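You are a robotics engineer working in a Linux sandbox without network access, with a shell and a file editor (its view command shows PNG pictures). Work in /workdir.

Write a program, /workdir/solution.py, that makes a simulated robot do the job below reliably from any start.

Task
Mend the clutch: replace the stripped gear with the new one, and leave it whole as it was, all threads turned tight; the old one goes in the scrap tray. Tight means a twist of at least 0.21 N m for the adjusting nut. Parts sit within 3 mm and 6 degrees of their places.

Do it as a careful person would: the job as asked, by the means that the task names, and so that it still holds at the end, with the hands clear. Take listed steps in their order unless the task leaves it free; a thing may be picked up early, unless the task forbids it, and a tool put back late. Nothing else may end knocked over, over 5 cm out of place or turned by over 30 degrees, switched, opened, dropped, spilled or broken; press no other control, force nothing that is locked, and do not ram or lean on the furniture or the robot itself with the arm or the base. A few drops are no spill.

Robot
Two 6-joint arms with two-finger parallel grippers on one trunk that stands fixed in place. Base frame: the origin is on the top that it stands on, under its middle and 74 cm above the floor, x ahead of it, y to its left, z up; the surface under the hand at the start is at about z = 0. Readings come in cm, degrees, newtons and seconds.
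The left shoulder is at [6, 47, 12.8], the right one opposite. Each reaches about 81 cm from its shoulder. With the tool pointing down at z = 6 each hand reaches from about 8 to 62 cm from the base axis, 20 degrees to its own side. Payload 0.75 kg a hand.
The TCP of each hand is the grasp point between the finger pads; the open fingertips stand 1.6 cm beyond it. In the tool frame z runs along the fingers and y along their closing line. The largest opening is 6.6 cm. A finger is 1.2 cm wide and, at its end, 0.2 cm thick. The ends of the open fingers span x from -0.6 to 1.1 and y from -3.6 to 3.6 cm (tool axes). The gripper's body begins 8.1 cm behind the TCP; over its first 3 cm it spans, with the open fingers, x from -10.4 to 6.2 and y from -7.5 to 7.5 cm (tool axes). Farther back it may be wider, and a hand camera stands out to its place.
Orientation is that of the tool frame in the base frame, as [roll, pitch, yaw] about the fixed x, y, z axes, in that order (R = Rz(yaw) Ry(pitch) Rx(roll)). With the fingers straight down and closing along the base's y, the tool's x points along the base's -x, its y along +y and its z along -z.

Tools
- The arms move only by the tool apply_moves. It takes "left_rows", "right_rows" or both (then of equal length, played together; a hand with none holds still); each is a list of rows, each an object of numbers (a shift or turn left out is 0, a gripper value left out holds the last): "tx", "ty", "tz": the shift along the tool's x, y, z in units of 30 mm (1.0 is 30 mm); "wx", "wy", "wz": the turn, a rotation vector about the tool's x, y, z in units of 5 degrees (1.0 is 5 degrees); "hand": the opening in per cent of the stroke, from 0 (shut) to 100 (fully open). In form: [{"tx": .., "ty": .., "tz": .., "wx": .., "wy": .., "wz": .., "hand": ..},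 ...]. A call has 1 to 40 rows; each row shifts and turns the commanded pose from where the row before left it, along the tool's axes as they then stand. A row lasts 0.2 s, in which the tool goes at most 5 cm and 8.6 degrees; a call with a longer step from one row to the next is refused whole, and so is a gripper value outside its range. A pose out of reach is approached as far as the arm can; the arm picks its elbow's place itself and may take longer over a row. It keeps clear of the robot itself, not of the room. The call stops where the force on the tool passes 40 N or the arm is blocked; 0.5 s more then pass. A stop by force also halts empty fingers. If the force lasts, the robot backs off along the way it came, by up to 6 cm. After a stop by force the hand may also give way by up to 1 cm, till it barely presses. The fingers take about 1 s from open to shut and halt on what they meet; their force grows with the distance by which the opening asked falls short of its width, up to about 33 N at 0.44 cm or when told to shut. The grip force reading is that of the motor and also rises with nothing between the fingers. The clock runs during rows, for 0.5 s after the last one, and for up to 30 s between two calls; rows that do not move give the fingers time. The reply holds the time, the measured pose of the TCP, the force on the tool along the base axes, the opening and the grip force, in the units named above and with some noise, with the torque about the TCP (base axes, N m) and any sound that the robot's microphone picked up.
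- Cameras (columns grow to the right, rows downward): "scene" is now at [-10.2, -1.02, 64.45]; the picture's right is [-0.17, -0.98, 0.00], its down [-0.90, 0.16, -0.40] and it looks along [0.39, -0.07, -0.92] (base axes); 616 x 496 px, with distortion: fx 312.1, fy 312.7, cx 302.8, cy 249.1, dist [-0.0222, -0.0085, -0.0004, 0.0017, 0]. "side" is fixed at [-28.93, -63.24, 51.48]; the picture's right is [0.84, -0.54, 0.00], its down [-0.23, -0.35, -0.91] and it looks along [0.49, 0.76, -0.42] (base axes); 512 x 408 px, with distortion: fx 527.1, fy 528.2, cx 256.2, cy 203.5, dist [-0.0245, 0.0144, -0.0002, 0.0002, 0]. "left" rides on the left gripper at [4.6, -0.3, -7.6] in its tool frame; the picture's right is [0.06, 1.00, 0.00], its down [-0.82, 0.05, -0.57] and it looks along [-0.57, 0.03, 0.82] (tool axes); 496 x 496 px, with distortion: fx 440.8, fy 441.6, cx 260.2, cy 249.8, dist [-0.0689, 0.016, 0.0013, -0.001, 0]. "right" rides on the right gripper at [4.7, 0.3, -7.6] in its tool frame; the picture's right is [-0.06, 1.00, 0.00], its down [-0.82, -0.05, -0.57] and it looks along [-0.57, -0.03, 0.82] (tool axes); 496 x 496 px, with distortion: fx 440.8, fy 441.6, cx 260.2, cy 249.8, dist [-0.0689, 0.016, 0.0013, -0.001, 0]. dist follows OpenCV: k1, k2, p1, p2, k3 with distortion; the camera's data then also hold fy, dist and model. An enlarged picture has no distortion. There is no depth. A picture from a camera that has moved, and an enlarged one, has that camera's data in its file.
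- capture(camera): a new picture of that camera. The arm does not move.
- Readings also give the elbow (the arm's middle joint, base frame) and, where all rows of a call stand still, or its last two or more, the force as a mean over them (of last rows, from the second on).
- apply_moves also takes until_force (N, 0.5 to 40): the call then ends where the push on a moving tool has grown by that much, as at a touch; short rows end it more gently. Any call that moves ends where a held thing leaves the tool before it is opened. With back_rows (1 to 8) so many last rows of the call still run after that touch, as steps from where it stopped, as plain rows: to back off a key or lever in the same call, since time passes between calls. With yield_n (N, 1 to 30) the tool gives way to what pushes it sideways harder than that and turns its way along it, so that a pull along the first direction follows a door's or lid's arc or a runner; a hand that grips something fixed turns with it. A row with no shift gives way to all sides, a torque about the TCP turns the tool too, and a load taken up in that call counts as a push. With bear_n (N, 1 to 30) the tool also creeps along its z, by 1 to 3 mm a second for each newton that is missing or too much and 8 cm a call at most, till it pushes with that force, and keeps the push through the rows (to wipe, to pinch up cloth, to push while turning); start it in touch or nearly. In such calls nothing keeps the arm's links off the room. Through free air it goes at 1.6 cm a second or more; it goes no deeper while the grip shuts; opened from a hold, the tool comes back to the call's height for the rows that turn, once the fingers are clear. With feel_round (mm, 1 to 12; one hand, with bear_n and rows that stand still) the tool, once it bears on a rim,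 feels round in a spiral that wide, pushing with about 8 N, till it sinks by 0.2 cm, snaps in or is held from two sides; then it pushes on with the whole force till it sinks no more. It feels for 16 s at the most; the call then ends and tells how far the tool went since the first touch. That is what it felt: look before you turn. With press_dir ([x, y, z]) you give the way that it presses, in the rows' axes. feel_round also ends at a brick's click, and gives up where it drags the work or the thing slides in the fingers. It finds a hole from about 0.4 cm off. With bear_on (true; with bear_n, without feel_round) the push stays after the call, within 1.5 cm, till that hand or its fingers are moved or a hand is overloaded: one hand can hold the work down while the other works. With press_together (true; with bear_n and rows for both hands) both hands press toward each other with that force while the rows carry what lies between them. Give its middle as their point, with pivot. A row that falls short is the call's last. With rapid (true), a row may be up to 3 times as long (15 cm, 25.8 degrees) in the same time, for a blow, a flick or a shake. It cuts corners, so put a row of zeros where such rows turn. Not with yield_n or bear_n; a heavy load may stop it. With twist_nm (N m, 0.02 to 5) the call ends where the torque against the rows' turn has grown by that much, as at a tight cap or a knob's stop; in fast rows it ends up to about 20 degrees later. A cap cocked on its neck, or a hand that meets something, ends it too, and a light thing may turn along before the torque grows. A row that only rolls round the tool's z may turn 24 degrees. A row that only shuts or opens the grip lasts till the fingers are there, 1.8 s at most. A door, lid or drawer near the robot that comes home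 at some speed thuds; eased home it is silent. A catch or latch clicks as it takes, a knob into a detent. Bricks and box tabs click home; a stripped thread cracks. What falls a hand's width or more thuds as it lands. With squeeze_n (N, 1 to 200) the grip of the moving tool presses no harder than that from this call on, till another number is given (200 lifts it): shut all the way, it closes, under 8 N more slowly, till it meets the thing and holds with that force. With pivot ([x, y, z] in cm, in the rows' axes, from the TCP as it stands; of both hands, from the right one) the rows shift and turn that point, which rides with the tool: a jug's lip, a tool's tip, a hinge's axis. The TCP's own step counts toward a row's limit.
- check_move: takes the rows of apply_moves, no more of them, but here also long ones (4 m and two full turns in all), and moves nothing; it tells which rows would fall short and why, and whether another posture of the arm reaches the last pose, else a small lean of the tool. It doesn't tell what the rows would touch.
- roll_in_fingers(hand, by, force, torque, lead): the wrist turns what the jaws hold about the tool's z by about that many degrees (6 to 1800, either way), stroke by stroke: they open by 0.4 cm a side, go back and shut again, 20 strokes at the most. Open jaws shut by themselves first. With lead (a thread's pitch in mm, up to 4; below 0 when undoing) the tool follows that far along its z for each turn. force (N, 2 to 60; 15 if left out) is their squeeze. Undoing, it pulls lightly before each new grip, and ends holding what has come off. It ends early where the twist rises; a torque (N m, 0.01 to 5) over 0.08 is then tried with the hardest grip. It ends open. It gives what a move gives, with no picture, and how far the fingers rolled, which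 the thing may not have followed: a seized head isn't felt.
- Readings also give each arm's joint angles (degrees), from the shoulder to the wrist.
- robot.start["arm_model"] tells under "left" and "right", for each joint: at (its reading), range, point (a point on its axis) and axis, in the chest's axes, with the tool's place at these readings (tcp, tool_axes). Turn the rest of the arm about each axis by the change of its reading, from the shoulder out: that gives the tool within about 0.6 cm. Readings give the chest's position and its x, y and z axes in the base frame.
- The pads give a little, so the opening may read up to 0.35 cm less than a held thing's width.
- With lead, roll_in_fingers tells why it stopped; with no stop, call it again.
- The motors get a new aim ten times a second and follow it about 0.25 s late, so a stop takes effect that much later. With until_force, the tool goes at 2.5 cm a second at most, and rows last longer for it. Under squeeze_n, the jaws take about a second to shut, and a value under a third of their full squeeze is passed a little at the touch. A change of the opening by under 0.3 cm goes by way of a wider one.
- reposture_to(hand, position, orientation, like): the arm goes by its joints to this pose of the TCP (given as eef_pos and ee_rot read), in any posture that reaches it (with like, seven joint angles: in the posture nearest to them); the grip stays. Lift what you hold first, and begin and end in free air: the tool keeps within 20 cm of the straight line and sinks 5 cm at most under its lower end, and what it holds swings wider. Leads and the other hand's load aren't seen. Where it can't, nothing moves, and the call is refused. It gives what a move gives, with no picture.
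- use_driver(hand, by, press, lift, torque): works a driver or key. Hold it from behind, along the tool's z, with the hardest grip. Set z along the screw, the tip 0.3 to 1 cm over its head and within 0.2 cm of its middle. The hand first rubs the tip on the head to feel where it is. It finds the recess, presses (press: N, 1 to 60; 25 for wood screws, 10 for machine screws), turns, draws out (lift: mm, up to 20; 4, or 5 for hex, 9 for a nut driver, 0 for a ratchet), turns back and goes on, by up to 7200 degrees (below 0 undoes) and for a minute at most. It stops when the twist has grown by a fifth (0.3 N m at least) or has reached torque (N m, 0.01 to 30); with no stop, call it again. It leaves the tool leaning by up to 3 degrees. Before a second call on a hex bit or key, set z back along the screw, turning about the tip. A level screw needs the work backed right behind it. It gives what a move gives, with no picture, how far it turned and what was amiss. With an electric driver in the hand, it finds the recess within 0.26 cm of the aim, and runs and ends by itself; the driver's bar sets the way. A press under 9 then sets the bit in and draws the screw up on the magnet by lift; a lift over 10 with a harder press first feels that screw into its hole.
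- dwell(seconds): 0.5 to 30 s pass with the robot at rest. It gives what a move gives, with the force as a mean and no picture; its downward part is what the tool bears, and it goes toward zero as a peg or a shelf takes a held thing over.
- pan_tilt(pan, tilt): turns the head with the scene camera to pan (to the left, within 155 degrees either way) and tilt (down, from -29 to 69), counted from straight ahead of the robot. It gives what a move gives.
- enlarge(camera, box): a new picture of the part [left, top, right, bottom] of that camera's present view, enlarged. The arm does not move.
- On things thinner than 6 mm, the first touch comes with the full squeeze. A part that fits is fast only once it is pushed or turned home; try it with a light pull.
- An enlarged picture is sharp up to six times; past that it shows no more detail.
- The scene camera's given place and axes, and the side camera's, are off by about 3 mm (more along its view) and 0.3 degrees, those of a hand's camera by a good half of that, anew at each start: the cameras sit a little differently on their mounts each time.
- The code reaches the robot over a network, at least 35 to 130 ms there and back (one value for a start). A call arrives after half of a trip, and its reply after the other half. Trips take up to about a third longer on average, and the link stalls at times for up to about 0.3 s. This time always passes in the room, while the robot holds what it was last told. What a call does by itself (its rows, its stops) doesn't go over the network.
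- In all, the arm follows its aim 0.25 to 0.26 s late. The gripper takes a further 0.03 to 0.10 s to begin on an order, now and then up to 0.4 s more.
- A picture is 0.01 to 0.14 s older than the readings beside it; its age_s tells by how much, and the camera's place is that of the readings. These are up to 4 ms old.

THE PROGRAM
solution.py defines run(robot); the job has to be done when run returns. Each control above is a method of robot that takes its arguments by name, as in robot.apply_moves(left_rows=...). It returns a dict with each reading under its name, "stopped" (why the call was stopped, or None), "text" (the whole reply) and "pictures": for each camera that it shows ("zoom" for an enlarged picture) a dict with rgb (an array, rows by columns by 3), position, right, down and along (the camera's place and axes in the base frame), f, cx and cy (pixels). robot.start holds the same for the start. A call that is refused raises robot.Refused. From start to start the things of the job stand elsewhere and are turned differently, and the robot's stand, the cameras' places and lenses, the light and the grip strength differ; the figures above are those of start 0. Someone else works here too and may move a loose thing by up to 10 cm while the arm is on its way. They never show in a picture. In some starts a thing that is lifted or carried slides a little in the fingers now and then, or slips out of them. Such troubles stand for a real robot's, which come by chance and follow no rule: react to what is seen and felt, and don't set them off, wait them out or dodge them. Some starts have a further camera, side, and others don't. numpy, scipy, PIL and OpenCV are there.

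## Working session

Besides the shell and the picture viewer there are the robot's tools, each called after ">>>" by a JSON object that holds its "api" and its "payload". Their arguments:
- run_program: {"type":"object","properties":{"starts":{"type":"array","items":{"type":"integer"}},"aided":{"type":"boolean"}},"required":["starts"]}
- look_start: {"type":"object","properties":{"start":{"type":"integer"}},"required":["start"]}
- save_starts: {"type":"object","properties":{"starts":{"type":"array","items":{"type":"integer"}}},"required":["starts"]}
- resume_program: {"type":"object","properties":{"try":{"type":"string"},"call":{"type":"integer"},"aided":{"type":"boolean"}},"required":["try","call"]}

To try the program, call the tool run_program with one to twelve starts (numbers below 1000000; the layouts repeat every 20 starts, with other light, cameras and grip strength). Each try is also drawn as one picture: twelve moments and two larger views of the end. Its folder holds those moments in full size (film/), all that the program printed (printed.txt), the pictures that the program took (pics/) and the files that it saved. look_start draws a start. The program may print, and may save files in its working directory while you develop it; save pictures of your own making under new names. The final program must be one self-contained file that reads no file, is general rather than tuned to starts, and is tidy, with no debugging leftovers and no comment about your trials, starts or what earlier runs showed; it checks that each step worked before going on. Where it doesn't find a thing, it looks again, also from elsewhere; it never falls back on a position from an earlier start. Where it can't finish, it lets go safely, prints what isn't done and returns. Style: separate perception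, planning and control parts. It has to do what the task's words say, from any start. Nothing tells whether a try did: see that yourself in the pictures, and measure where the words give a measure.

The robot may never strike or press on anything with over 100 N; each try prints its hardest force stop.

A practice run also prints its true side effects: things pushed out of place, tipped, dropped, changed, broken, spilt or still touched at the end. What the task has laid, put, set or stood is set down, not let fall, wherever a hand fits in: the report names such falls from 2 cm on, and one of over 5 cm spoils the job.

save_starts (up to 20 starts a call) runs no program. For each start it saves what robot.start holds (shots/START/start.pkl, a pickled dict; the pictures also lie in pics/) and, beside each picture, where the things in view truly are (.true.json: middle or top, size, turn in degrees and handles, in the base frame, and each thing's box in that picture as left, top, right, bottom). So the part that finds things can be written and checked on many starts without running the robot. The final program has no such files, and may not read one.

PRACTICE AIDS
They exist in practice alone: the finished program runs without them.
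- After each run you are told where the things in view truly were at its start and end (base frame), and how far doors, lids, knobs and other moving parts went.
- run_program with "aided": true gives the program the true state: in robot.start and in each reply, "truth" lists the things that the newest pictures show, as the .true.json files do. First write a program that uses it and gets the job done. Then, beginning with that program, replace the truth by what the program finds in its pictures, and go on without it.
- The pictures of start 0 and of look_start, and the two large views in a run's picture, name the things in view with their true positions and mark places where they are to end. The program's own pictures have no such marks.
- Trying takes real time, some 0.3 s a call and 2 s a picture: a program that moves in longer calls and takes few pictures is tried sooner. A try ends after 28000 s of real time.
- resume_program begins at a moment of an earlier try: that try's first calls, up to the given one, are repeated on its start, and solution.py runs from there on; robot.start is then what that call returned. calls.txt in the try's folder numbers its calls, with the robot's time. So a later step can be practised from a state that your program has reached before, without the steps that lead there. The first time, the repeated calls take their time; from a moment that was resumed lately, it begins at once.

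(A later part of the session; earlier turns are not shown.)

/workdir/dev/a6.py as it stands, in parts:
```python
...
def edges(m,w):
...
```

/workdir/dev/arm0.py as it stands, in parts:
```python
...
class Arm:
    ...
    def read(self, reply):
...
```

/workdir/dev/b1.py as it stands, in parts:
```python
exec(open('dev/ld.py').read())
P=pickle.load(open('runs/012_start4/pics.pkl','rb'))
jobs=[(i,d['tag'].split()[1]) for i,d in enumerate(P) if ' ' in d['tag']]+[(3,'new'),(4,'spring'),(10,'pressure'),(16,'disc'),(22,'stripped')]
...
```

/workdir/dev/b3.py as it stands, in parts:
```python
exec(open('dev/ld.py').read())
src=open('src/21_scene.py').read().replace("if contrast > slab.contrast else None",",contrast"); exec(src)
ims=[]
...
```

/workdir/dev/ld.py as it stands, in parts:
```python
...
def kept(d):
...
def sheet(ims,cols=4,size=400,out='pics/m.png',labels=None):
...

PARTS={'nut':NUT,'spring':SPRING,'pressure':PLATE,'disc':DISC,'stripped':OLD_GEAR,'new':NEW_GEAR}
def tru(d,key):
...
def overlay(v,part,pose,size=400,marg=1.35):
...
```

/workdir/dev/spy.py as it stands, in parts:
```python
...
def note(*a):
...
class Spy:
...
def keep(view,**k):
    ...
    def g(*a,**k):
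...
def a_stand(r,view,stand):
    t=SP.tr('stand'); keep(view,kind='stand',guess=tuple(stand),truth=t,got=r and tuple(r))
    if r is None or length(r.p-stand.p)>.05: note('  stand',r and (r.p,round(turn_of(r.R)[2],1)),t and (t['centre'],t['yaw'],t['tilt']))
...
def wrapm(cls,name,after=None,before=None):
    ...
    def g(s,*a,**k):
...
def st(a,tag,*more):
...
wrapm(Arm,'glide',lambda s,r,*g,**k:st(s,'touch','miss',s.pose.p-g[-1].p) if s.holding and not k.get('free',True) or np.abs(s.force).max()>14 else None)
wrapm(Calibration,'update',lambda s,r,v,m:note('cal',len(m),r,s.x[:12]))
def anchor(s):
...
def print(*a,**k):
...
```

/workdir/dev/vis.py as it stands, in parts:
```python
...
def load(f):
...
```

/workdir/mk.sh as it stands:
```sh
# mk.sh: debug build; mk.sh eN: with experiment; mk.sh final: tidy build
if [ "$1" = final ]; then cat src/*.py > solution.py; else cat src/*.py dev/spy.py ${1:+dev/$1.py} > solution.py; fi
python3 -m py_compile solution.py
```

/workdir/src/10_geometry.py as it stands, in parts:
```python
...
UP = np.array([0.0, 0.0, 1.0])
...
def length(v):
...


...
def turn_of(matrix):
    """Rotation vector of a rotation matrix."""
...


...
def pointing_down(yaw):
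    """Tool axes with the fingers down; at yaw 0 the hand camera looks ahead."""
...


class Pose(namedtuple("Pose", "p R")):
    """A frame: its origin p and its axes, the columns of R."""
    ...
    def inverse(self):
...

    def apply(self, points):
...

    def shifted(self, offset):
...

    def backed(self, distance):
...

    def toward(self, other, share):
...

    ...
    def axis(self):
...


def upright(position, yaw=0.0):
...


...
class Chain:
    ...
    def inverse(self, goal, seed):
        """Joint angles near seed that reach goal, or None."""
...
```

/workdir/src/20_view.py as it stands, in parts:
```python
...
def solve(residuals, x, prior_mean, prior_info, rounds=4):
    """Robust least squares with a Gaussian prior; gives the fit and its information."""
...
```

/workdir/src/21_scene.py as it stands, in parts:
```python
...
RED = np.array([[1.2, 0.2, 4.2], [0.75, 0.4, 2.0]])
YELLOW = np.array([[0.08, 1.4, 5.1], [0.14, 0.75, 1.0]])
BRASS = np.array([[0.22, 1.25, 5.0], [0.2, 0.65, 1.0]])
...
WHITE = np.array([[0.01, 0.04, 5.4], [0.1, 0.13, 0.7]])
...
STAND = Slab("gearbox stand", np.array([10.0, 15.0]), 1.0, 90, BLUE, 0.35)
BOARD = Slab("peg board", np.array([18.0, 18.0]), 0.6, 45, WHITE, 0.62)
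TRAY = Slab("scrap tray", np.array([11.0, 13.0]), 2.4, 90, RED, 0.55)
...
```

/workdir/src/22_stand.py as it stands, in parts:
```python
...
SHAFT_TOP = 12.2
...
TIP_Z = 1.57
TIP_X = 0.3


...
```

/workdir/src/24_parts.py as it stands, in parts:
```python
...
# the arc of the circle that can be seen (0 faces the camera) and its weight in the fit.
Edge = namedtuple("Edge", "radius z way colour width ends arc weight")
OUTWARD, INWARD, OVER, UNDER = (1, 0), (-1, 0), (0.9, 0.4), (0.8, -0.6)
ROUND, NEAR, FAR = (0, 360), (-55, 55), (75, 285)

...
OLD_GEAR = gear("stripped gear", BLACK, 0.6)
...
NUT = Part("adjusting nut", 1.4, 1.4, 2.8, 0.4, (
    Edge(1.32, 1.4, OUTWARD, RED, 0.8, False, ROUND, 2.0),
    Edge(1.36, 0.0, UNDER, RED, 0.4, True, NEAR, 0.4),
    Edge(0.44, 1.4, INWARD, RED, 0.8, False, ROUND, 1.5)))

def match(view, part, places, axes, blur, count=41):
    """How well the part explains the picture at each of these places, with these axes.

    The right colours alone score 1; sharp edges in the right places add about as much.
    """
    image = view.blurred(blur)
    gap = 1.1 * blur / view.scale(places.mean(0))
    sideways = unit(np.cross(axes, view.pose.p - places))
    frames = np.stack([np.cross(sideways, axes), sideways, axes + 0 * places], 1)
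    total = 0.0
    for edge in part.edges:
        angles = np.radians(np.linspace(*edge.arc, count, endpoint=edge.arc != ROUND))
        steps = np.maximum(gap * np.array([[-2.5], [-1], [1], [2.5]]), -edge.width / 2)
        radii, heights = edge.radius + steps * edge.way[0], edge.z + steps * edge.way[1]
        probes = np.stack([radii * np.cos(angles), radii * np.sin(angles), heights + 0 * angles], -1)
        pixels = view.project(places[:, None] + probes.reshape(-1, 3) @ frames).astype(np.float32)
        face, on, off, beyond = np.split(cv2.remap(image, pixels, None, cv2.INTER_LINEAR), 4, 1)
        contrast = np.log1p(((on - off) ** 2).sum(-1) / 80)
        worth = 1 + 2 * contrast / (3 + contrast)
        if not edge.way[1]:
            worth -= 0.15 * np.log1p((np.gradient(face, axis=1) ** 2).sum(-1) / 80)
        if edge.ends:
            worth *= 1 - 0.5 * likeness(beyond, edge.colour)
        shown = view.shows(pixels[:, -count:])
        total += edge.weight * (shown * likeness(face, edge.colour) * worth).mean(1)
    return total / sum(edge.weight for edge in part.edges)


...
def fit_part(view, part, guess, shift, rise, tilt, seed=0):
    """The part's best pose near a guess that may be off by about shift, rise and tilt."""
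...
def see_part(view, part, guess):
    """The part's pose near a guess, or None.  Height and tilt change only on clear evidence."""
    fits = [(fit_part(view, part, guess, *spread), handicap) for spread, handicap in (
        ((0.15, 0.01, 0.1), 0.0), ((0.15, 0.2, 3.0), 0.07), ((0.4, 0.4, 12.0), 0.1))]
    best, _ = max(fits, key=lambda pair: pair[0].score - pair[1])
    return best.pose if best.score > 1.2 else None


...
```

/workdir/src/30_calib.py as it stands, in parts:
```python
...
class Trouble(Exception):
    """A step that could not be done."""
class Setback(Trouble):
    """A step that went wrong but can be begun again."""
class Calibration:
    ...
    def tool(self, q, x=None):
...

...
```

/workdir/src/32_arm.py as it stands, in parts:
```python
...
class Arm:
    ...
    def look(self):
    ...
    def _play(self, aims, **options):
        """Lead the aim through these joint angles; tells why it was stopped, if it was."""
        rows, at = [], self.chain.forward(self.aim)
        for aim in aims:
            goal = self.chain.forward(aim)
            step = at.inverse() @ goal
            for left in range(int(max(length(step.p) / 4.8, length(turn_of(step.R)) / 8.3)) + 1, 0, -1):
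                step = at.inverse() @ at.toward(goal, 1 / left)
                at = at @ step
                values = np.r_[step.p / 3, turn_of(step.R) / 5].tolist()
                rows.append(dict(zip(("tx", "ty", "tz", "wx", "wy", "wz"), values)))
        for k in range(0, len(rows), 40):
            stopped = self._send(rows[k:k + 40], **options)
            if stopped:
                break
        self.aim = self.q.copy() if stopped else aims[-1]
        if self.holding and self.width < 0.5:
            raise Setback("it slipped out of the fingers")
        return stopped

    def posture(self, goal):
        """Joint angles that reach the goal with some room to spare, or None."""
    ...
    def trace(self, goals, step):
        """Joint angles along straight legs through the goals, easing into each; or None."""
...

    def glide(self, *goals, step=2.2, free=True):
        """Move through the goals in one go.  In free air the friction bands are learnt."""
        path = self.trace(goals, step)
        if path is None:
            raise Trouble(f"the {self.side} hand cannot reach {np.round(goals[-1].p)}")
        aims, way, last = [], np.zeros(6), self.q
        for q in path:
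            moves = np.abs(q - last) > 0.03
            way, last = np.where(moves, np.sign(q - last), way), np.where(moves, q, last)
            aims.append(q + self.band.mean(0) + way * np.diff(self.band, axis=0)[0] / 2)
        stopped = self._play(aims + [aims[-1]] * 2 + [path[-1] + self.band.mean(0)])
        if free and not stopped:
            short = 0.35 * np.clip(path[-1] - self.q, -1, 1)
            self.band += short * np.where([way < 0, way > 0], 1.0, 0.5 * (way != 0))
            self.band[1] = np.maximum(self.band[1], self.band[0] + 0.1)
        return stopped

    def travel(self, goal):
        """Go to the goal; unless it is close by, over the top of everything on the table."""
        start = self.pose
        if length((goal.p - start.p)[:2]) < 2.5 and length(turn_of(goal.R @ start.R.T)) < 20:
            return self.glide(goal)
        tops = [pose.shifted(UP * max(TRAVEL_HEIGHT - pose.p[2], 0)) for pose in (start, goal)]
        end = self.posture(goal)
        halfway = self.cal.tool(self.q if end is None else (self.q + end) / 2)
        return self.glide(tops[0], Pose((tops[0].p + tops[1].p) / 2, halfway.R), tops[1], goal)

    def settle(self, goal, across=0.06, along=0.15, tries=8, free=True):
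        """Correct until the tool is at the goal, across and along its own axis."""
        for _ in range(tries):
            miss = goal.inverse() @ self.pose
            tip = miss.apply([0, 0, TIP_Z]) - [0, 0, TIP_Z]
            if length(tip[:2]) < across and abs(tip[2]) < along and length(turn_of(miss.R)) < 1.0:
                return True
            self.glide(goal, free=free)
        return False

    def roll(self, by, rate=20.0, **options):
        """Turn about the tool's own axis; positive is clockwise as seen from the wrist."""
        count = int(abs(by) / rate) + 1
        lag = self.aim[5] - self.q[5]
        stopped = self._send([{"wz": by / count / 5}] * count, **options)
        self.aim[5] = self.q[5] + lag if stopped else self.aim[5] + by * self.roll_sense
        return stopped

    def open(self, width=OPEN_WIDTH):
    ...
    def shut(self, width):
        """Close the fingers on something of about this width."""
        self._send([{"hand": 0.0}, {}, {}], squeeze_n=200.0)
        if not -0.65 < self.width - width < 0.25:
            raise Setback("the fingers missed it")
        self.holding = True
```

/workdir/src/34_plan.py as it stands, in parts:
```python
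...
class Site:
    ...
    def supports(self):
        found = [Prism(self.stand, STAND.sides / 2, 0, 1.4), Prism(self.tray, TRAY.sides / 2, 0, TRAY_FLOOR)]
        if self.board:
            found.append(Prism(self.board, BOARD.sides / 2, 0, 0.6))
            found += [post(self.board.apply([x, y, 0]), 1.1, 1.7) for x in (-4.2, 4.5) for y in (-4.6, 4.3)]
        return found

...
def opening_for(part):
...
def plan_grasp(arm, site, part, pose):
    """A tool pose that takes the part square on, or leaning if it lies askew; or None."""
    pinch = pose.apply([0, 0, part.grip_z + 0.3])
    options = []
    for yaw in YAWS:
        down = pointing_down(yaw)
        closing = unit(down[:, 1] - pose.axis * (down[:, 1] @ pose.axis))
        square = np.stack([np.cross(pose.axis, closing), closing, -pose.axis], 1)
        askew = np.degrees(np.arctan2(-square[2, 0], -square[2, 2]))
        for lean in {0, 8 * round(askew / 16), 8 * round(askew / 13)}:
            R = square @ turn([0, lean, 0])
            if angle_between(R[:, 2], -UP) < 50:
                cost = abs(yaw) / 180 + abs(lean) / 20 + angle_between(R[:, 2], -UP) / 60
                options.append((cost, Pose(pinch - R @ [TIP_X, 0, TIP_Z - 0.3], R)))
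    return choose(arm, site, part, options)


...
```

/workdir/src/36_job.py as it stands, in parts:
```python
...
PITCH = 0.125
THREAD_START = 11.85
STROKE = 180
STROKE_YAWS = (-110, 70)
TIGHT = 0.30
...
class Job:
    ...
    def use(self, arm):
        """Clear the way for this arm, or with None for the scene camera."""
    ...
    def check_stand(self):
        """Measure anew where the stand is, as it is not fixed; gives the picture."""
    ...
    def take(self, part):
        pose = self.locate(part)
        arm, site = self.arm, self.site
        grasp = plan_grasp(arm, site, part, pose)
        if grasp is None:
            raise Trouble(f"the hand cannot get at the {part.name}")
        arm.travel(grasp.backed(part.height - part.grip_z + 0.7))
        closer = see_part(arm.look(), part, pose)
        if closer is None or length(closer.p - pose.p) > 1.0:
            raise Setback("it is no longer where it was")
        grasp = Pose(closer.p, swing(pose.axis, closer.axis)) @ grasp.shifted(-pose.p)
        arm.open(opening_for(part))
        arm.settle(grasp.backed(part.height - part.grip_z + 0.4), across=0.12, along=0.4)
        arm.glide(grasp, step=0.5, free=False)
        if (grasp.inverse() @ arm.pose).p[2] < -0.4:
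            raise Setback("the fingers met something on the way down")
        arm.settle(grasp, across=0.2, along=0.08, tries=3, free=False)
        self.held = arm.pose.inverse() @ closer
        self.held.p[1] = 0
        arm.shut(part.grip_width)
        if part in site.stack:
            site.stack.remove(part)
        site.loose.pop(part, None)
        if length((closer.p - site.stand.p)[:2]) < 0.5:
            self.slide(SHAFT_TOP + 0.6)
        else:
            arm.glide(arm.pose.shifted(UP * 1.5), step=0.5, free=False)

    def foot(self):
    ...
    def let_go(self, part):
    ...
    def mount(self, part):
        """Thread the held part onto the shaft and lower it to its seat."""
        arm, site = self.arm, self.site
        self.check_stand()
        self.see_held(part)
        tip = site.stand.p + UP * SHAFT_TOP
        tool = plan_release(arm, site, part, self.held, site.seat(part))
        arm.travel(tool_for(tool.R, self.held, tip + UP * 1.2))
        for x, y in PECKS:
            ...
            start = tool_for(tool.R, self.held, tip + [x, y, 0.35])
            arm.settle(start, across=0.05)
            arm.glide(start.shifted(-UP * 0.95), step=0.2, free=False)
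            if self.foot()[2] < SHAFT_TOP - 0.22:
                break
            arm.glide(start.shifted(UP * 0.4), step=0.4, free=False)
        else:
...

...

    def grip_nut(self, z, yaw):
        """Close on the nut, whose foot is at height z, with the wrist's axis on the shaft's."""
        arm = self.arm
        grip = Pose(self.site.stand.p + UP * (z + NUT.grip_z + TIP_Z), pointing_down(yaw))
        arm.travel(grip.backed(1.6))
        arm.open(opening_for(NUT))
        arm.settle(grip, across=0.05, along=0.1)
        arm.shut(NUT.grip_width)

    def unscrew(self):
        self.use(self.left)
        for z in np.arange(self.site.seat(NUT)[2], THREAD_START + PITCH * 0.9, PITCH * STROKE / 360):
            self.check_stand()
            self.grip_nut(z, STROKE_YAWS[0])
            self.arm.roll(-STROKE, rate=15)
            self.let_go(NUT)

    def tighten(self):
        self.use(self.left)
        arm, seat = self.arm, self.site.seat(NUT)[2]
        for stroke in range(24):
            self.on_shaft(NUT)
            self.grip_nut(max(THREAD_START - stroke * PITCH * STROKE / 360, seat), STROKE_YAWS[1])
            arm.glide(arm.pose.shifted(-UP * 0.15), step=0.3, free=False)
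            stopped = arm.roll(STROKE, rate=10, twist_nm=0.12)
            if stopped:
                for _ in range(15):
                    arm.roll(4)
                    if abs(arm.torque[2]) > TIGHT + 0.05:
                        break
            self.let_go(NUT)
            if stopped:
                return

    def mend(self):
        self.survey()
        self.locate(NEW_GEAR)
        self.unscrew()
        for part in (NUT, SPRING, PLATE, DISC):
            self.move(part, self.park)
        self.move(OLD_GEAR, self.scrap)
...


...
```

```bash
cd /workdir && grep -v -E "^  |Traceback" runs/013_start4/log.txt | head -0; awk '/CRASH/{exit} {print}' runs/013_start4/log.txt | sed -E 's/ +/ /g' | cut -c1-170 | awk 'NR<22 || NR>42'
```

```text
 7 21 cal 5 True [ 0.12 -0.08 -0.05 0.78 -0.39 -1.19 0.22 -0.14 -0.02 -0.15 0.22 0.29]
 9 27 cal 4 True [ 0.68 -0.28 0.57 0.75 -0.86 -0.69 0.72 -0.17 0.13 -0.15 0.22 0.29]
 11 32 cal 4 True [ 0.74 -0.37 0.9 0.84 -1.06 -0.59 0.77 -0.2 0.24 -0.15 0.22 0.29]
 14 47 cal 5 True [-0.44 -0.1 -0.01 1.47 0.16 0.82 -0.11 0.04 0.01 0.13 0.13 -0.06]
 16 52 cal 4 True [-0.5 -0.19 0.59 1.39 -0.24 0.77 -0.12 0.01 0.25 0.14 0.13 -0.06]
 18 58 cal 5 True [-0.4 -0.25 0.58 1.36 -0.18 0.86 -0.05 -0.04 0.21 0.14 0.13 -0.06]
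 18 58 LOCATE new gear
 21 65 spot new gear 0.15 [ 10.49 -20.6 -0. ] [24.0, 27.2, 2.4]
 22 65 spot new gear 1.01 [22.04 2.04 1.4 ] [24.0, 27.2, 2.4]
 23 65 spot new gear 1.42 [23.33 27.04 1.69] [24.0, 27.2, 2.4]
 24 65 spot new gear 0.64 [ 37.81 -14.99 0. ] [24.0, 27.2, 2.4]
 25 65 spot new gear 0.74 [22.1 2.09 1.4 ] [24.0, 27.2, 2.4]
 26 65 spot new gear 1.82 [23.4 27.05 1.7 ] [24.0, 27.2, 2.4]
 28 74 spot new gear 1.89 [23.84 27.3 1.7 ] [24.0, 27.2, 2.4]
 28 74 see locate new gear [23.84 27.3 1.71] lean [-0.04 -0.08] moved [-0. 0. 0.] ERR [-0.16 0.1 0.01] tilt 0
 28 74 UNSCREW 
 41 101 shut [19.39 2. 13.11] lean [-0.01 0.11] q6 -38 F [-0.1 -3.3 3.1] Tz 0.03 w 2.62 32.7
 42 105 roll -180 [19.43 2.09 13.16] lean [-0.03 0.32] q6 142 F [-0.4 0.7 3.5] Tz -0.01 w 2.62
 47 114 stand (array([19.5 , 2.06, 0. ]), np.float64(0.0)) ([19.5, 2.0, 6.1], -90.0, 0)
 56 132 shut [19.44 2.11 13.03] lean [-0.1 0.14] q6 -38 F [-1.1 3. 0.1] Tz 0.03 w 2.62 32.8
 57 135 roll -180 [19.41 1.98 13.11] lean [ 0.1 -0.16] q6 142 F [-0.3 -4. -0.3] Tz 0.01 w 2.62
 191 402 roll -180 [19.42 1.99 13.83] lean [ 0.04 -0.03] q6 142 F [-0.2 0.3 -0.7] Tz -0.02 w 2.59
 207 430 shut [19.42 2.03 13.87] lean [-0.18 -0.04] q6 -38 F [-2.5 3.8 0.6] Tz -0.04 w 2.59 33.4
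 208 433 roll -180 [19.43 2. 13.92] lean [-0.05 0.01] q6 142 F [-1.2 1.9 -0.3] Tz -0.04 w 2.59
 221 457 shut [19.46 2.01 13.94] lean [-0.31 -0.1 ] q6 -38 F [ 1.1 -2.8 1.4] Tz 0.03 w 2.59 32.7
 222 460 roll -180 [19.46 2.01 13.95] lean [-0.14 0.04] q6 142 F [ 1.9 -5.3 1.6] Tz -0.02 w 2.59
 225 466 TAKE adjusting nut
 225 466 LOCATE adjusting nut
 227 470 see on_shaft adjusting nut [19.87 2.09 11.59] lean [-6.1 -2.37] moved [ 0.37 0.08 -0.41] ERR [ 0.29 0.06 -0.22] tilt 0
 229 474 see take adjusting nut [19.82 2.12 11.59] lean [-6.12 -2.35] moved [-0.05 0.03 -0. ] ERR [ 0.25 0.09 -0.22] tilt 0
 237 486 shut [19.93 2.04 13.53] lean [6.08 2.3 ] q6 76 F [0. 1.3 0.4] Tz 0.0 w 2.67 33.1
 238 488 touch [19.85 2.11 14.34] lean [5.87 2.63] q6 76 F [-0.5 1.4 -1.5] Tz 0.01 w 2.67 miss [-0.08 0.07 -0.39]
 238 488 PARK adjusting nut
 239 488 see see_held adjusting nut [19.77 2.23 12.41] lean [-5.92 -2.57] moved [0.01 0.02 0.01] ERR [ 0.2 0.1 -0.19] tilt 0
 241 495 see see_held adjusting nut [11.01 5.5 1.44] lean [-0.15 0.34] moved [-0.01 -0.01 0. ] ERR [ 0.21 0.21 -0.26] tilt 6
 242 497 touch [11.38 5.65 1.89] lean [0.06 0.07] q6 81 F [ 0.6 -0.1 -0.1] Tz -0.02 w 2.67 miss [ 0.08 -0.33 0.14]
 245 502 TAKE spring
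 245 502 LOCATE spring
 247 507 see on_shaft spring [19.52 2.01 9.1 ] lean [-0.01 0. ] moved [0.02 0. 0. ] ERR [0.02 0.01 0. ] tilt 0
 249 512 see take spring [19.5 2.02 9.1 ] lean [-0.04 0.01] moved [-0.02 0.01 -0. ] ERR [ 0. 0.02 -0. ] tilt 0
 252 517 shut [19.88 2.04 11.34] lean [-0.11 -0.08] q6 72 F [-0.3 -0.2 -0.9] Tz 0.04 w 1.38 33.2
 253 520 touch [19.84 2.01 12.96] lean [-0.32 -0.08] q6 72 F [ 0.4 -0.5 -1.4] Tz 0.0 w 1.38 miss [-0.04 -0.03 -0.22]
 254 522 touch [19.84 2.18 14.75] lean [-0.52 0.12] q6 71 F [-0.4 1.3 -2. ] Tz 0.0 w 1.38 miss [-0.03 0.14 -0.27]
 254 522 PARK spring
 255 522 see see_held spring [19.45 2.17 12.54] lean [ 0.22 -0.24] moved [-0.02 -0.01 -0.01] ERR [-0.05 0.06 -0.06] tilt 0
 257 529 see see_held spring [ 7.49 10.57 1.4 ] lean [-0.16 0.29] moved [-0.01 -0. -0. ] ERR [-0.01 0.17 0. ] tilt 0
 258 532 touch [ 7.87 10.8 2.28] lean [-0.1 -0.5] q6 101 F [0.1 0. 4.3] Tz -0.01 w 1.38 miss [-0.02 -0.32 0.2 ]
 261 537 TAKE pressure plate
 261 537 LOCATE pressure plate
 263 542 see on_shaft pressure plate [19.53 2.01 7.9 ] lean [-0. -0.02] moved [ 0.03 -0. 0. ] ERR [0.03 0.01 0. ] tilt 0
 265 547 see take pressure plate [19.49 2.03 7.9 ] lean [-0.02 -0.06] moved [-0.04 0.02 -0. ] ERR [-0.01 0.03 0. ] tilt 0
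 269 553 shut [19.79 2.06 10.04] lean [-0.09 0.14] q6 72 F [ 0.2 -1.1 0. ] Tz -0.05 w 2.67 32.9
 270 555 touch [19.79 2.1 11.42] lean [-0.2 0.24] q6 72 F [-0.2 1.5 -4.2] Tz -0.03 w 2.67 miss [-0. 0.04 -0.24]
 271 558 touch [19.78 2.1 13.06] lean [-0.41 0.33] q6 72 F [ 0.4 -1.5 -1.8] Tz -0.05 w 2.67 miss [-0.01 0.03 -0.23]
 272 560 touch [19.73 2.18 14.67] lean [-0.42 0.53] q6 72 F [ 1.4 -3.8 -0.6] Tz 0.0 w 2.67 miss [-0.06 0.11 -0.25]
 272 560 PARK pressure plate
 273 560 see see_held pressure plate [19.4 2.17 12.54] lean [ 0.39 -0.45] moved [-0.02 -0.02 0.01] ERR [ 0.01 -0.03 0.04] tilt 1
 275 567 see see_held pressure plate [ 6.03 16.63 1.39] lean [-0.59 0.51] moved [-0. 0.01 -0. ] ERR [ 0.02 0.23 -0.01] tilt 1
 276 570 touch [ 6.23 16.83 2.15] lean [ 0.09 -0.28] q6 89 F [-1. 2.7 9.2] Tz 0.03 w 2.67 miss [-0.1 -0.17 0.19]
 279 575 TAKE friction disc
 279 575 LOCATE friction disc
 281 581 see on_shaft friction disc [19.48 2.01 7.41] lean [-0.01 0.03] moved [-0. -0. 0.01] ERR [-0.02 0.01 -0.04] tilt 0
 283 586 see take friction disc [19.44 2.05 7.42] lean [-0.03 0.09] moved [-0.04 0.04 0.01] ERR [-0.06 0.05 -0.03] tilt 0
 291 597 PRINT friction disc: the fingers missed it; trying again
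 294 602 TAKE friction disc
 294 602 LOCATE friction disc
 296 606 see on_shaft friction disc [19.48 2.05 7.4 ] lean [-0.02 0.09] moved [-0.03 0.06 0. ] ERR [-0.02 0.05 -0.05] tilt 0
 298 610 see take friction disc [19.46 2.1 7.42] lean [-0.11 0.09] moved [-0.02 0.04 0.01] ERR [-0.04 0.1 -0.03] tilt 0
 303 618 shut [19.67 2.05 9.1 ] lean [ 0.01 -0.16] q6 72 F [-0.3 1.7 0.1] Tz 0.01 w 4.48 32.9
 304 620 touch [19.67 2.01 10.73] lean [-0.1 -0.17] q6 72 F [ 1.5 -5. 0.5] Tz -0.02 w 4.48 miss [-0. -0.04 -0.15]
 305 622 touch [19.65 2.08 12.41] lean [-0.12 -0.17] q6 72 F [-0.5 1.6 -4.2] Tz 0.03 w 4.48 miss [-0.03 0.03 -0.26]
 306 624 touch [19.6 2.13 14.32] lean [-0.13 -0.17] q6 72 F [ 1.8 -5. 0.8] Tz 0.04 w 4.48 miss [-0.07 0.08 -0.13]
 306 624 PARK friction disc
 307 624 see see_held friction disc [19.39 2.11 12.67] lean [ 0.08 -0.01] moved [-0.05 -0.02 0. ] ERR [-0.01 0.01 0.02] tilt 0
 309 632 see see_held friction disc [18.88 20.19 1.87] lean [0.19 0.24] moved [-0. -0. 0.] ERR [-0.12 0.19 0.02] tilt 0
 310 634 touch [19.06 20.18 2.51] lean [-0.37 -0.73] q6 62 F [-2.1 3.9 17.1] Tz 0.04 w 4.48 miss [-0.2 -0.34 0.42]
 313 639 TAKE stripped gear
 313 639 LOCATE stripped gear
 316 654 stand (array([19.43, 1.87, 0. ]), np.float64(0.0)) ([19.5, 2.0, 6.1], -90.0, 0)
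 316 654 see on_shaft stripped gear None TRUE [19.5, 1.9, 6.7] tilt 0
 319 662 spot stripped gear 0.50 [ 9.31 -38.91 -0. ] [19.5, 1.9, 6.7]
 320 662 spot stripped gear 1.05 [21.31 1.88 1.4 ] [19.5, 1.9, 6.7]
 321 662 spot stripped gear 0.52 [ 6.59 9.98 -0. ] [19.5, 1.9, 6.7]
 322 662 spot stripped gear 0.08 [ 35.21 -11.96 -0. ] [19.5, 1.9, 6.7]
 323 662 spot stripped gear 1.08 [21.31 1.88 1.4 ] [19.5, 1.9, 6.7]
 324 662 spot stripped gear 0.58 [23.42 27.06 1.7 ] [19.5, 1.9, 6.7]
```

```bash
cd /workdir && cat > dev/ed.py <<'E'
def sub(f,*pairs):
    f='/workdir/'+f; s=open(f).read()
    for a,b in zip(pairs[::2],pairs[1::2]):
        assert a in s,(f,a); s=s.replace(a,b)
    open(f,'w').write(s)
def cut(f,a,b,new):
    f='/workdir/'+f; s=open(f).read(); i=s.index(a); j=s.index(b,i+1) if b else len(s)
    open(f,'w').write(s[:i]+new+s[j:])
E
python3 - <<'E'
exec(open('/workdir/dev/ed.py').read())
sub('src/32_arm.py','''                step = at.inverse() @ at.toward(goal, 1 / left)
                at = at @ step
''','''                before, at = at, at.toward(goal, 1 / left)
                step = before.inverse() @ at
''')
cut('src/32_arm.py','    def glide(','    def travel(','''    def _follow(self, path, band, free):
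        """Lead the joints along a path.  In free air the band is learnt from the miss."""
        aims, way, last = [], np.zeros(6), self.q
        for q in path:
            moves = np.abs(q - last) > 0.03
            way, last = np.where(moves, np.sign(q - last), way), np.where(moves, q, last)
            aims.append(q + np.select([way < 0, way > 0], band, band.mean(0)))
        stopped = self._play(aims + [aims[-1]] * 2 + [path[-1] + band.mean(0)])
        if free and not stopped:
            short = 0.4 * np.clip(path[-1] - self.q, -1, 1)
            band += short * np.where([way < 0, way > 0], 1.0, 0.3 * (way != 0))
            band[1] = np.maximum(band[1], band[0] + 0.1)
        return stopped

    def glide(self, *goals, step=2.2, free=True):
        """Move through the goals in one go."""
        path = self.trace(goals, step)
        if path is None:
            raise Trouble(f"the {self.side} hand cannot reach {np.round(goals[-1].p)}")
        return self._follow(path, self.band, free)

    def nudge(self, shift, point=TIP, free=True):
        """Shift a point of the tool a little, by the light wrist joints and, for height, the shoulder."""
        joints = np.eye(6)[[1, 3, 4]]
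        here = self.pose.apply(point)
        effects = np.stack([self.cal.tool(self.q + joint).apply(point) - here for joint in joints], 1)
        change = np.linalg.solve(effects, shift) @ joints
        count = int(length(shift) / 0.25) + 1
        return self._follow(self.q + np.outer(np.arange(1, count + 1) / count, change), self.band, free)

''')
cut('src/32_arm.py','    def settle(','    def roll(','''    def settle(self, goal, across, along, point=TIP, free=True, tries=8):
        """Correct until a point of the tool is where the goal has it, sideways and in height."""
        for _ in range(tries):
            miss = goal.apply(point) - self.pose.apply(point)
            if length(miss[:2]) > 0.3 or abs(miss[2]) > 0.6 or length(turn_of(goal.R @ self.pose.R.T)) > 1.6:
                self.glide(goal, step=1.0, free=free)
            elif length(miss[:2]) > across or abs(miss[2]) > along:
                self.nudge(miss * [1, 1, abs(miss[2]) > along], point, free)
            else:
                return True
        return False

''')
sub('src/32_arm.py','raise Setback("the fingers missed it")','raise Setback(f"the fingers closed to {self.width} cm")')
sub('src/22_stand.py','TIP_X = 0.3\n','TIP = np.array([0.3, 0.0, TIP_Z])\n')
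sub('src/34_plan.py','R @ [TIP_X, 0, TIP_Z - 0.3]','R @ (TIP - 0.3 * UP)','BOARD.sides / 2, 0, 0.6','BOARD.sides / 2, 0, BOARD.z')
sub('src/21_scene.py','0.6, 45, WHITE','0.8, 45, WHITE')
sub('src/24_parts.py','"radius z way colour width ends arc weight")','"radius z way colour width ends arc weight knurl", defaults=[0.0])',
'''        steps = np.maximum(gap * np.array([[-2.5], [-1], [1], [2.5]]), -edge.width / 2)
''','''        steps = np.maximum(gap * PROBES + edge.knurl * np.sign(PROBES), -edge.width / 2)
''','ROUND, NEAR, FAR =','PROBES = np.array([[-2.5], [-1], [1], [2.5]])\nROUND, NEAR, FAR =',
'Edge(1.32, 1.4, OUTWARD, RED, 0.8, False, ROUND, 2.0)','Edge(1.355, 1.4, OUTWARD, RED, 0.8, False, ROUND, 2.0, knurl=0.03)',
'True, NEAR, 0.4)','True, NEAR, 0.7, knurl=0.02)')
s=open('/workdir/dev/ld.py').read()+'''
BYNAME={p.name:p for p in PARTS.values()}
def samples(pattern,kind='part',part=None):
    for f in sorted(glob.glob(f'runs/{pattern}/pics.pkl')):
        for d in pickle.load(open(f,'rb')):
            if d.get('kind')==kind and (part is None or part in d['part']):
                d['run']=f.split('/')[1]; yield d
def view_of(d):
    return kept(dict(d,rgb=cv2.imdecode(d['png'],1)))
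'''
open('/workdir/dev/ld.py','w').write(s)
E
cat > dev/b4.py <<'E'
exec(open('dev/ld.py').read())
from dataclasses import replace
P=pickle.load(open('runs/012_start4/pics.pkl','rb'))
V=[(kept(P[i]),tru(P[i],'nut')[0]) for i in range(4)]+[(view_of(d),np.array(d['truth']['centre'])-.7*UP) for d in samples('013*',part='nut') if d['truth']['tilt']==0]
for r,kn in((1.355,0.03),(1.355,0.015),(1.34,0.02),(1.37,0.02)):
    part=replace(NUT,edges=(NUT.edges[0]._replace(radius=r,knurl=kn),)+NUT.edges[1:]); print(r,kn)
    o=[]
    for v,p in V:
        s,pose=fit_part(v,part,upright(p+[.2,-.2,.1]),0.4,0.4,12); s0,_=fit_part(v,part,upright(p),0.15,0.01,.1); o.append(np.r_[pose.p[2]-p[2],np.degrees(pose.axis[:2]),s-s0])
    print(np.array(o).T)
d=list(samples('013*',part='stripped'))[0]; v=view_of(d); f=fit_part(v,OLD_GEAR,Pose(*d['guess']),.15,.01,.1); print(f)
E
python3 dev/b4.py
```

```text
1.355 0.03
[[ -0.19  -0.17  -0.33  -0.38  -0.41  -0.18  -0.25]
 [ -3.5   -4.25  -4.92 -15.55  -6.13  -5.67  -4.52]
 [  1.68  -0.52   1.08  13.66  -2.01  -1.38   0.63]
 [  0.17   0.09   0.13   0.26   0.24   0.19   0.22]]
1.355 0.015
[[ -0.23  -0.19  -0.37  -0.43  -0.43  -0.23  -0.25]
 [ -2.92  -3.8   -4.71 -15.17  -5.64  -5.25  -4.14]
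 [  1.96  -0.7    1.84  13.74  -2.02  -1.26   0.88]
 [  0.18   0.1    0.15   0.25   0.24   0.2    0.21]]
1.34 0.02
[[ -0.16  -0.12  -0.34  -0.29  -0.36  -0.17  -0.21]
 [ -4.05  -4.65  -6.03 -20.81  -6.65  -5.98  -5.03]
 [  1.95  -0.33   1.63  -2.63  -1.5   -1.16   0.52]
 [  0.17   0.09   0.11   0.24   0.24   0.19   0.25]]
1.37 0.02
[[ -0.3   -0.23  -0.39  -0.51  -0.48  -0.29  -0.29]
 [ -3.26  -3.36  -4.29 -14.65  -5.27  -4.57  -3.76]
 [  1.8   -0.91   0.57  14.02  -2.02  -1.12   0.79]
 [  0.22   0.12   0.2    0.26   0.24   0.22   0.23]]
Fit(score=1.196861564522205, pose=Pose(p=array([19.43,  1.85,  6.  ]), R=array([[ 1., -0., -0.],
       [-0.,  1., -0.],
       [ 0.,  0.,  1.]])))
```

```bash
cd /workdir && cat > dev/b5.py <<'E'
exec(open('dev/b4.py').read().split("for r,kn in")[0])
ims=[]
for v,p in (V[1],V[3],V[4]):
    bore=replace(NUT,edges=NUT.edges[2:]); s,q=fit_part(v,bore,upright(p),0.1,0.001,.01); ims.append(overlay(v,NUT,q,450,1.25))
sheet(ims,3,450)
E
python3 dev/b5.py
```

```text
(no output)
```

View /workdir/pics/m.png

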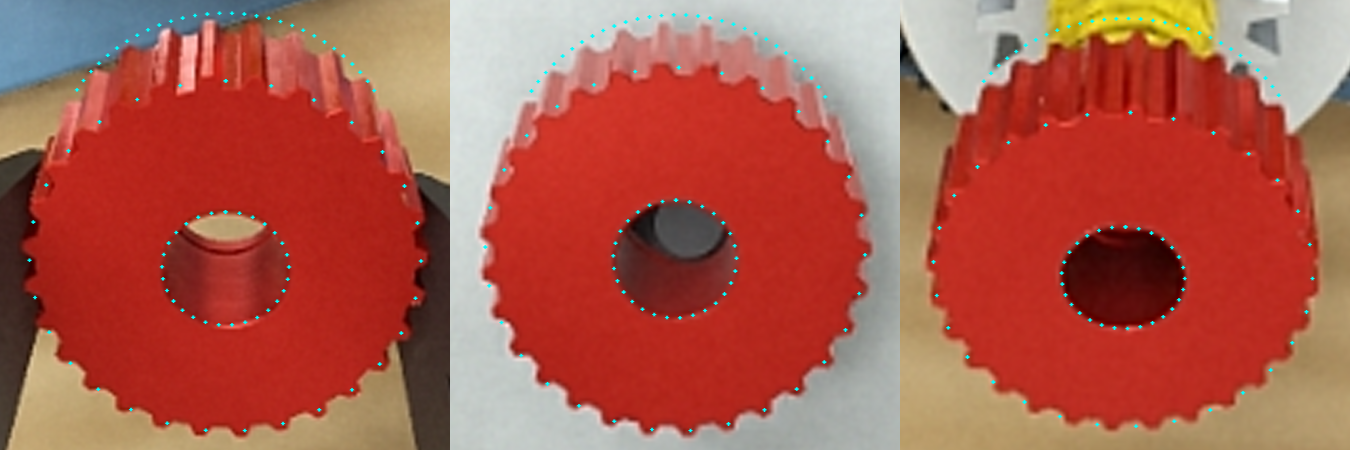

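```bash
cd /workdir && python3 - <<'E'
exec(open('/workdir/dev/ed.py').read())
sub('src/24_parts.py','Edge(1.36, 0.0, UNDER, RED,','Edge(1.36, 0.25, UNDER, REDDISH,','Edge(0.44, 1.4, INWARD, RED','Edge(0.44, 1.4, INWARD, RED')
sub('src/21_scene.py','YELLOW =','REDDISH = np.array([[1.05, 0.15, 4.5], [0.95, 0.35, 2.0]])\nYELLOW =')
sub('dev/b4.py','((1.355,0.03),(1.355,0.015),(1.34,0.02),(1.37,0.02))','((1.355,0.03),(1.34,0.02),(1.33,0.0))')
E
python3 dev/b4.py | head -15
```

```text
1.355 0.03
[[-0.05  0.01 -0.11 -0.15 -0.13 -0.04 -0.05]
 [-0.79 -0.29 -0.88 -2.25 -2.32 -1.87 -1.22]
 [ 0.35 -0.48  0.25  0.25  0.63 -1.41  1.27]
 [ 0.02  0.    0.03  0.03  0.03  0.02  0.01]]
1.34 0.02
[[-0.02  0.04 -0.08 -0.09 -0.07 -0.01 -0.03]
 [-1.25 -0.95 -1.29 -2.78 -2.87 -2.41 -1.72]
 [ 0.52 -0.39  0.33  0.18  1.58 -1.17  1.24]
 [ 0.02  0.    0.02  0.02  0.03  0.02  0.02]]
1.33 0.0
[[-0.04  0.05 -0.08 -0.07 -0.04  0.   -0.03]
 [-0.67 -1.38 -1.75 -2.81 -2.76 -2.79 -1.25]
 [ 0.19 -1.64  0.15  0.34  1.59 -1.13  0.65]
 [ 0.01  0.01  0.02  0.02  0.03  0.02  0.02]]
```

```bash
cd /workdir && python3 - <<'E'
exec(open('/workdir/dev/ed.py').read())
sub('src/24_parts.py','1.36, 0.25,','1.36, 0.3,','Edge(1.355, 1.4, OUTWARD, RED, 0.8, False, ROUND, 2.0, knurl=0.03)','Edge(1.345, 1.4, OUTWARD, RED, 0.8, False, ROUND, 2.0, knurl=0.025)','best.score > 1.2','best.score > (1.0 if part is OLD_GEAR else 1.2)')
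cut('src/36_job.py','    def grip_nut','    def mend','''    def grip_nut(self, z, yaw):
        """Close on the nut, expected at height z, with the wrist's axis on its own; gives its height."""
        arm, site = self.arm, self.site
        arm.open(opening_for(NUT))
        arm.roll(arm.roll_sense * (arm.posture(Pose(arm.pose.p, pointing_down(yaw)))[5] - arm.q[5]))
        nut = see_part(arm.look(), NUT, upright(site.stand.p + UP * z))
        if nut is None:
            raise Setback("it is not on the shaft")
        site.stand = site.stand.shifted((nut.p - site.stand.p) * [1, 1, 0])
        grip = Pose(nut.p + UP * (NUT.grip_z + TIP_Z), pointing_down(yaw))
        arm.settle(grip, 0.05, 0.12, point=UP * TIP_Z)
        arm.shut(NUT.grip_width)
        return nut.p[2]

    def reach_nut(self, z):
        self.use(self.left)
        self.check_stand()
        self.arm.travel(Pose(self.site.stand.p + UP * (z + NUT.grip_z + TIP_Z), pointing_down(0)))

    def unscrew(self):
        z = self.site.seat(NUT)[2]
        self.reach_nut(z)
        for _ in range(18):
            z = self.grip_nut(z, STROKE_YAWS[0]) + PITCH * STROKE / 360
            self.arm.roll(-STROKE, rate=15)
            if z > THREAD_START + 0.1:
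                break
        self.let_go(NUT)

    def tighten(self):
        z = THREAD_START
        self.reach_nut(z)
        arm, seat = self.arm, self.site.seat(NUT)[2]
        for stroke in range(24):
            z = max(self.grip_nut(z, STROKE_YAWS[1]) - PITCH * STROKE / 360, seat)
            arm.nudge(-UP * 0.15, free=False)
            stopped = arm.roll(STROKE, rate=10, twist_nm=0.12)
            if stopped:
                for _ in range(15):
                    arm.roll(4)
                    if abs(arm.torque[2]) > TIGHT + 0.05:
                        break
                break
        self.let_go(NUT)

''')
sub('src/36_job.py','''        arm.settle(grasp.backed(part.height - part.grip_z + 0.4), across=0.12, along=0.4)
        arm.glide(grasp, step=0.5, free=False)
        if (grasp.inverse() @ arm.pose).p[2] < -0.4:
            raise Setback("the fingers met something on the way down")
        arm.settle(grasp, across=0.2, along=0.08, tries=3, free=False)
''','''        arm.settle(grasp.backed(part.height - part.grip_z + 0.4), 0.12, 0.4)
        arm.glide(grasp, step=0.5, free=False)
        if (grasp.inverse() @ arm.pose).p[2] < -0.6:
            raise Setback("the fingers met something on the way down")
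        arm.settle(grasp, 0.12, 0.07, free=False, tries=4)
''','arm.settle(start, across=0.05)\n            arm.glide(start.shifted(-UP * 0.95), step=0.2, free=False)','arm.settle(start, 0.04, 0.15, point=self.held.p)\n            arm.nudge(UP * (SHAFT_TOP - 0.7 - self.foot()[2]), self.held.p, free=False)',
'arm.glide(start.shifted(UP * 0.4), step=0.4, free=False)','arm.nudge(UP * 0.6, self.held.p, free=False)')
sub('dev/spy.py',"wrapm(Calibration,'update',lambda s,r,v,m:note('cal',len(m),r,s.x[:12]))","""def a_cal(s,r,v,m):
    note('cal',len(m),r,s.x[:12]); SP.pics.append(dict(kind='cal',q=v.q,marks=m,id=id(s),x=s.x.copy(),focal=v.focal,middle=v.middle,dist=v.dist))
wrapm(Calibration,'update',a_cal)
wrapm(Arm,'nudge',lambda s,r,d,*a,**k:st(s,'nudge',d) if not k.get('free',True) else None)
def b_settle(s,*a,**k): s.n0=SP.n
wrapm(Arm,'settle',lambda s,r,g,ac,al,point=TIP,**k:note('    settle',r,SP.n-s.n0,s.pose.apply(point)-g.apply(point)) if not r or SP.n-s.n0>4 else None,b_settle)
def b_follow(s,path,band,free): s.rec=dict(kind='move',side=s.side,n=SP.n,q0=s.q.copy(),path=np.array(path),band=band.copy(),free=free,who=traceback.extract_stack()[-3].name)
wrapm(Arm,'_follow',lambda s,r,*a:SP.pics.append(dict(s.rec,q1=s.q.copy(),F=s.force)),b_follow)""",
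"keep(view,kind='stand',","keep(view,kind='stand',q=view.q,")
E
sh mk.sh; cat > lg.sh <<'E'
# lg.sh RUN [from [to]] [grep]
awk -v a=${2:-0} -v b=${3:-99999} '/CRASH/{print; exit} $1>=a && $1<=b {print}' runs/$1*/log.txt | sed -E 's/ +/ /g; s/array|np.float64//g; s/adjusting |friction |pressure |see_//g; s/\[ /[/g; s/ \]/]/g' | grep -E "${4:-.}" | cut -c1-165
E
```

```text
(no output)
```

>>> {"api": "run_program", "payload": {"starts": [4], "aided": true}}

```text
start 4: the program ran to its end; ended at 964 s after 513 calls; force stops 0; side effects: none; picture: runs/014_start4/film.png
truly, at the start (base frame, cm): new gear middle [24.0, 27.2, 2.4], turned -90.0 degrees; friction disc middle [19.5, 2.0, 7.6], turned -90.0 degrees; pressure plate middle [19.5, 2.0, 8.5], turned -90.0 degrees; clutch spring middle [19.5, 2.0, 10.1], turned -90.0 degrees; adjusting nut middle [19.5, 2.0, 11.8], turned -90.0 degrees; stripped gear middle [19.5, 2.0, 6.7], turned -90.0 degrees; scrap tray top [18.2, -22.3, 0.4], turned -105.0 degrees; clutch leaflet middle [44.4, 4.4, 13.3], turned -82.0 degrees; gearbox stand middle [19.5, 2.0, 6.1], turned -90.0 degrees; peg board middle [19.5, 23.0, 1.1], turned -90.0 degrees; scrap tray middle [18.2, -22.3, 1.4], turned -105.0 degrees
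truly, at the end (base frame, cm): new gear middle [19.5, 2.0, 6.7], turned -82.0 degrees; friction disc middle [19.5, 2.0, 7.6], turned -91.0 degrees; pressure plate middle [19.5, 2.0, 8.5], turned -96.0 degrees; clutch spring middle [19.5, 2.0, 10.1], turned -122.0 degrees; adjusting nut middle [19.4, 2.0, 11.8], turned -121.0 degrees; stripped gear middle [17.8, -22.3, 1.1], turned -90.0 degrees; scrap tray top [18.2, -22.3, 0.4], turned -105.0 degrees; peg board middle [19.5, 23.0, 1.1], turned -90.0 degrees; scrap tray middle [18.2, -22.3, 1.4], turned -105.0 degrees; clutch leaflet middle [44.4, 4.4, 13.3], turned -82.0 degrees
```

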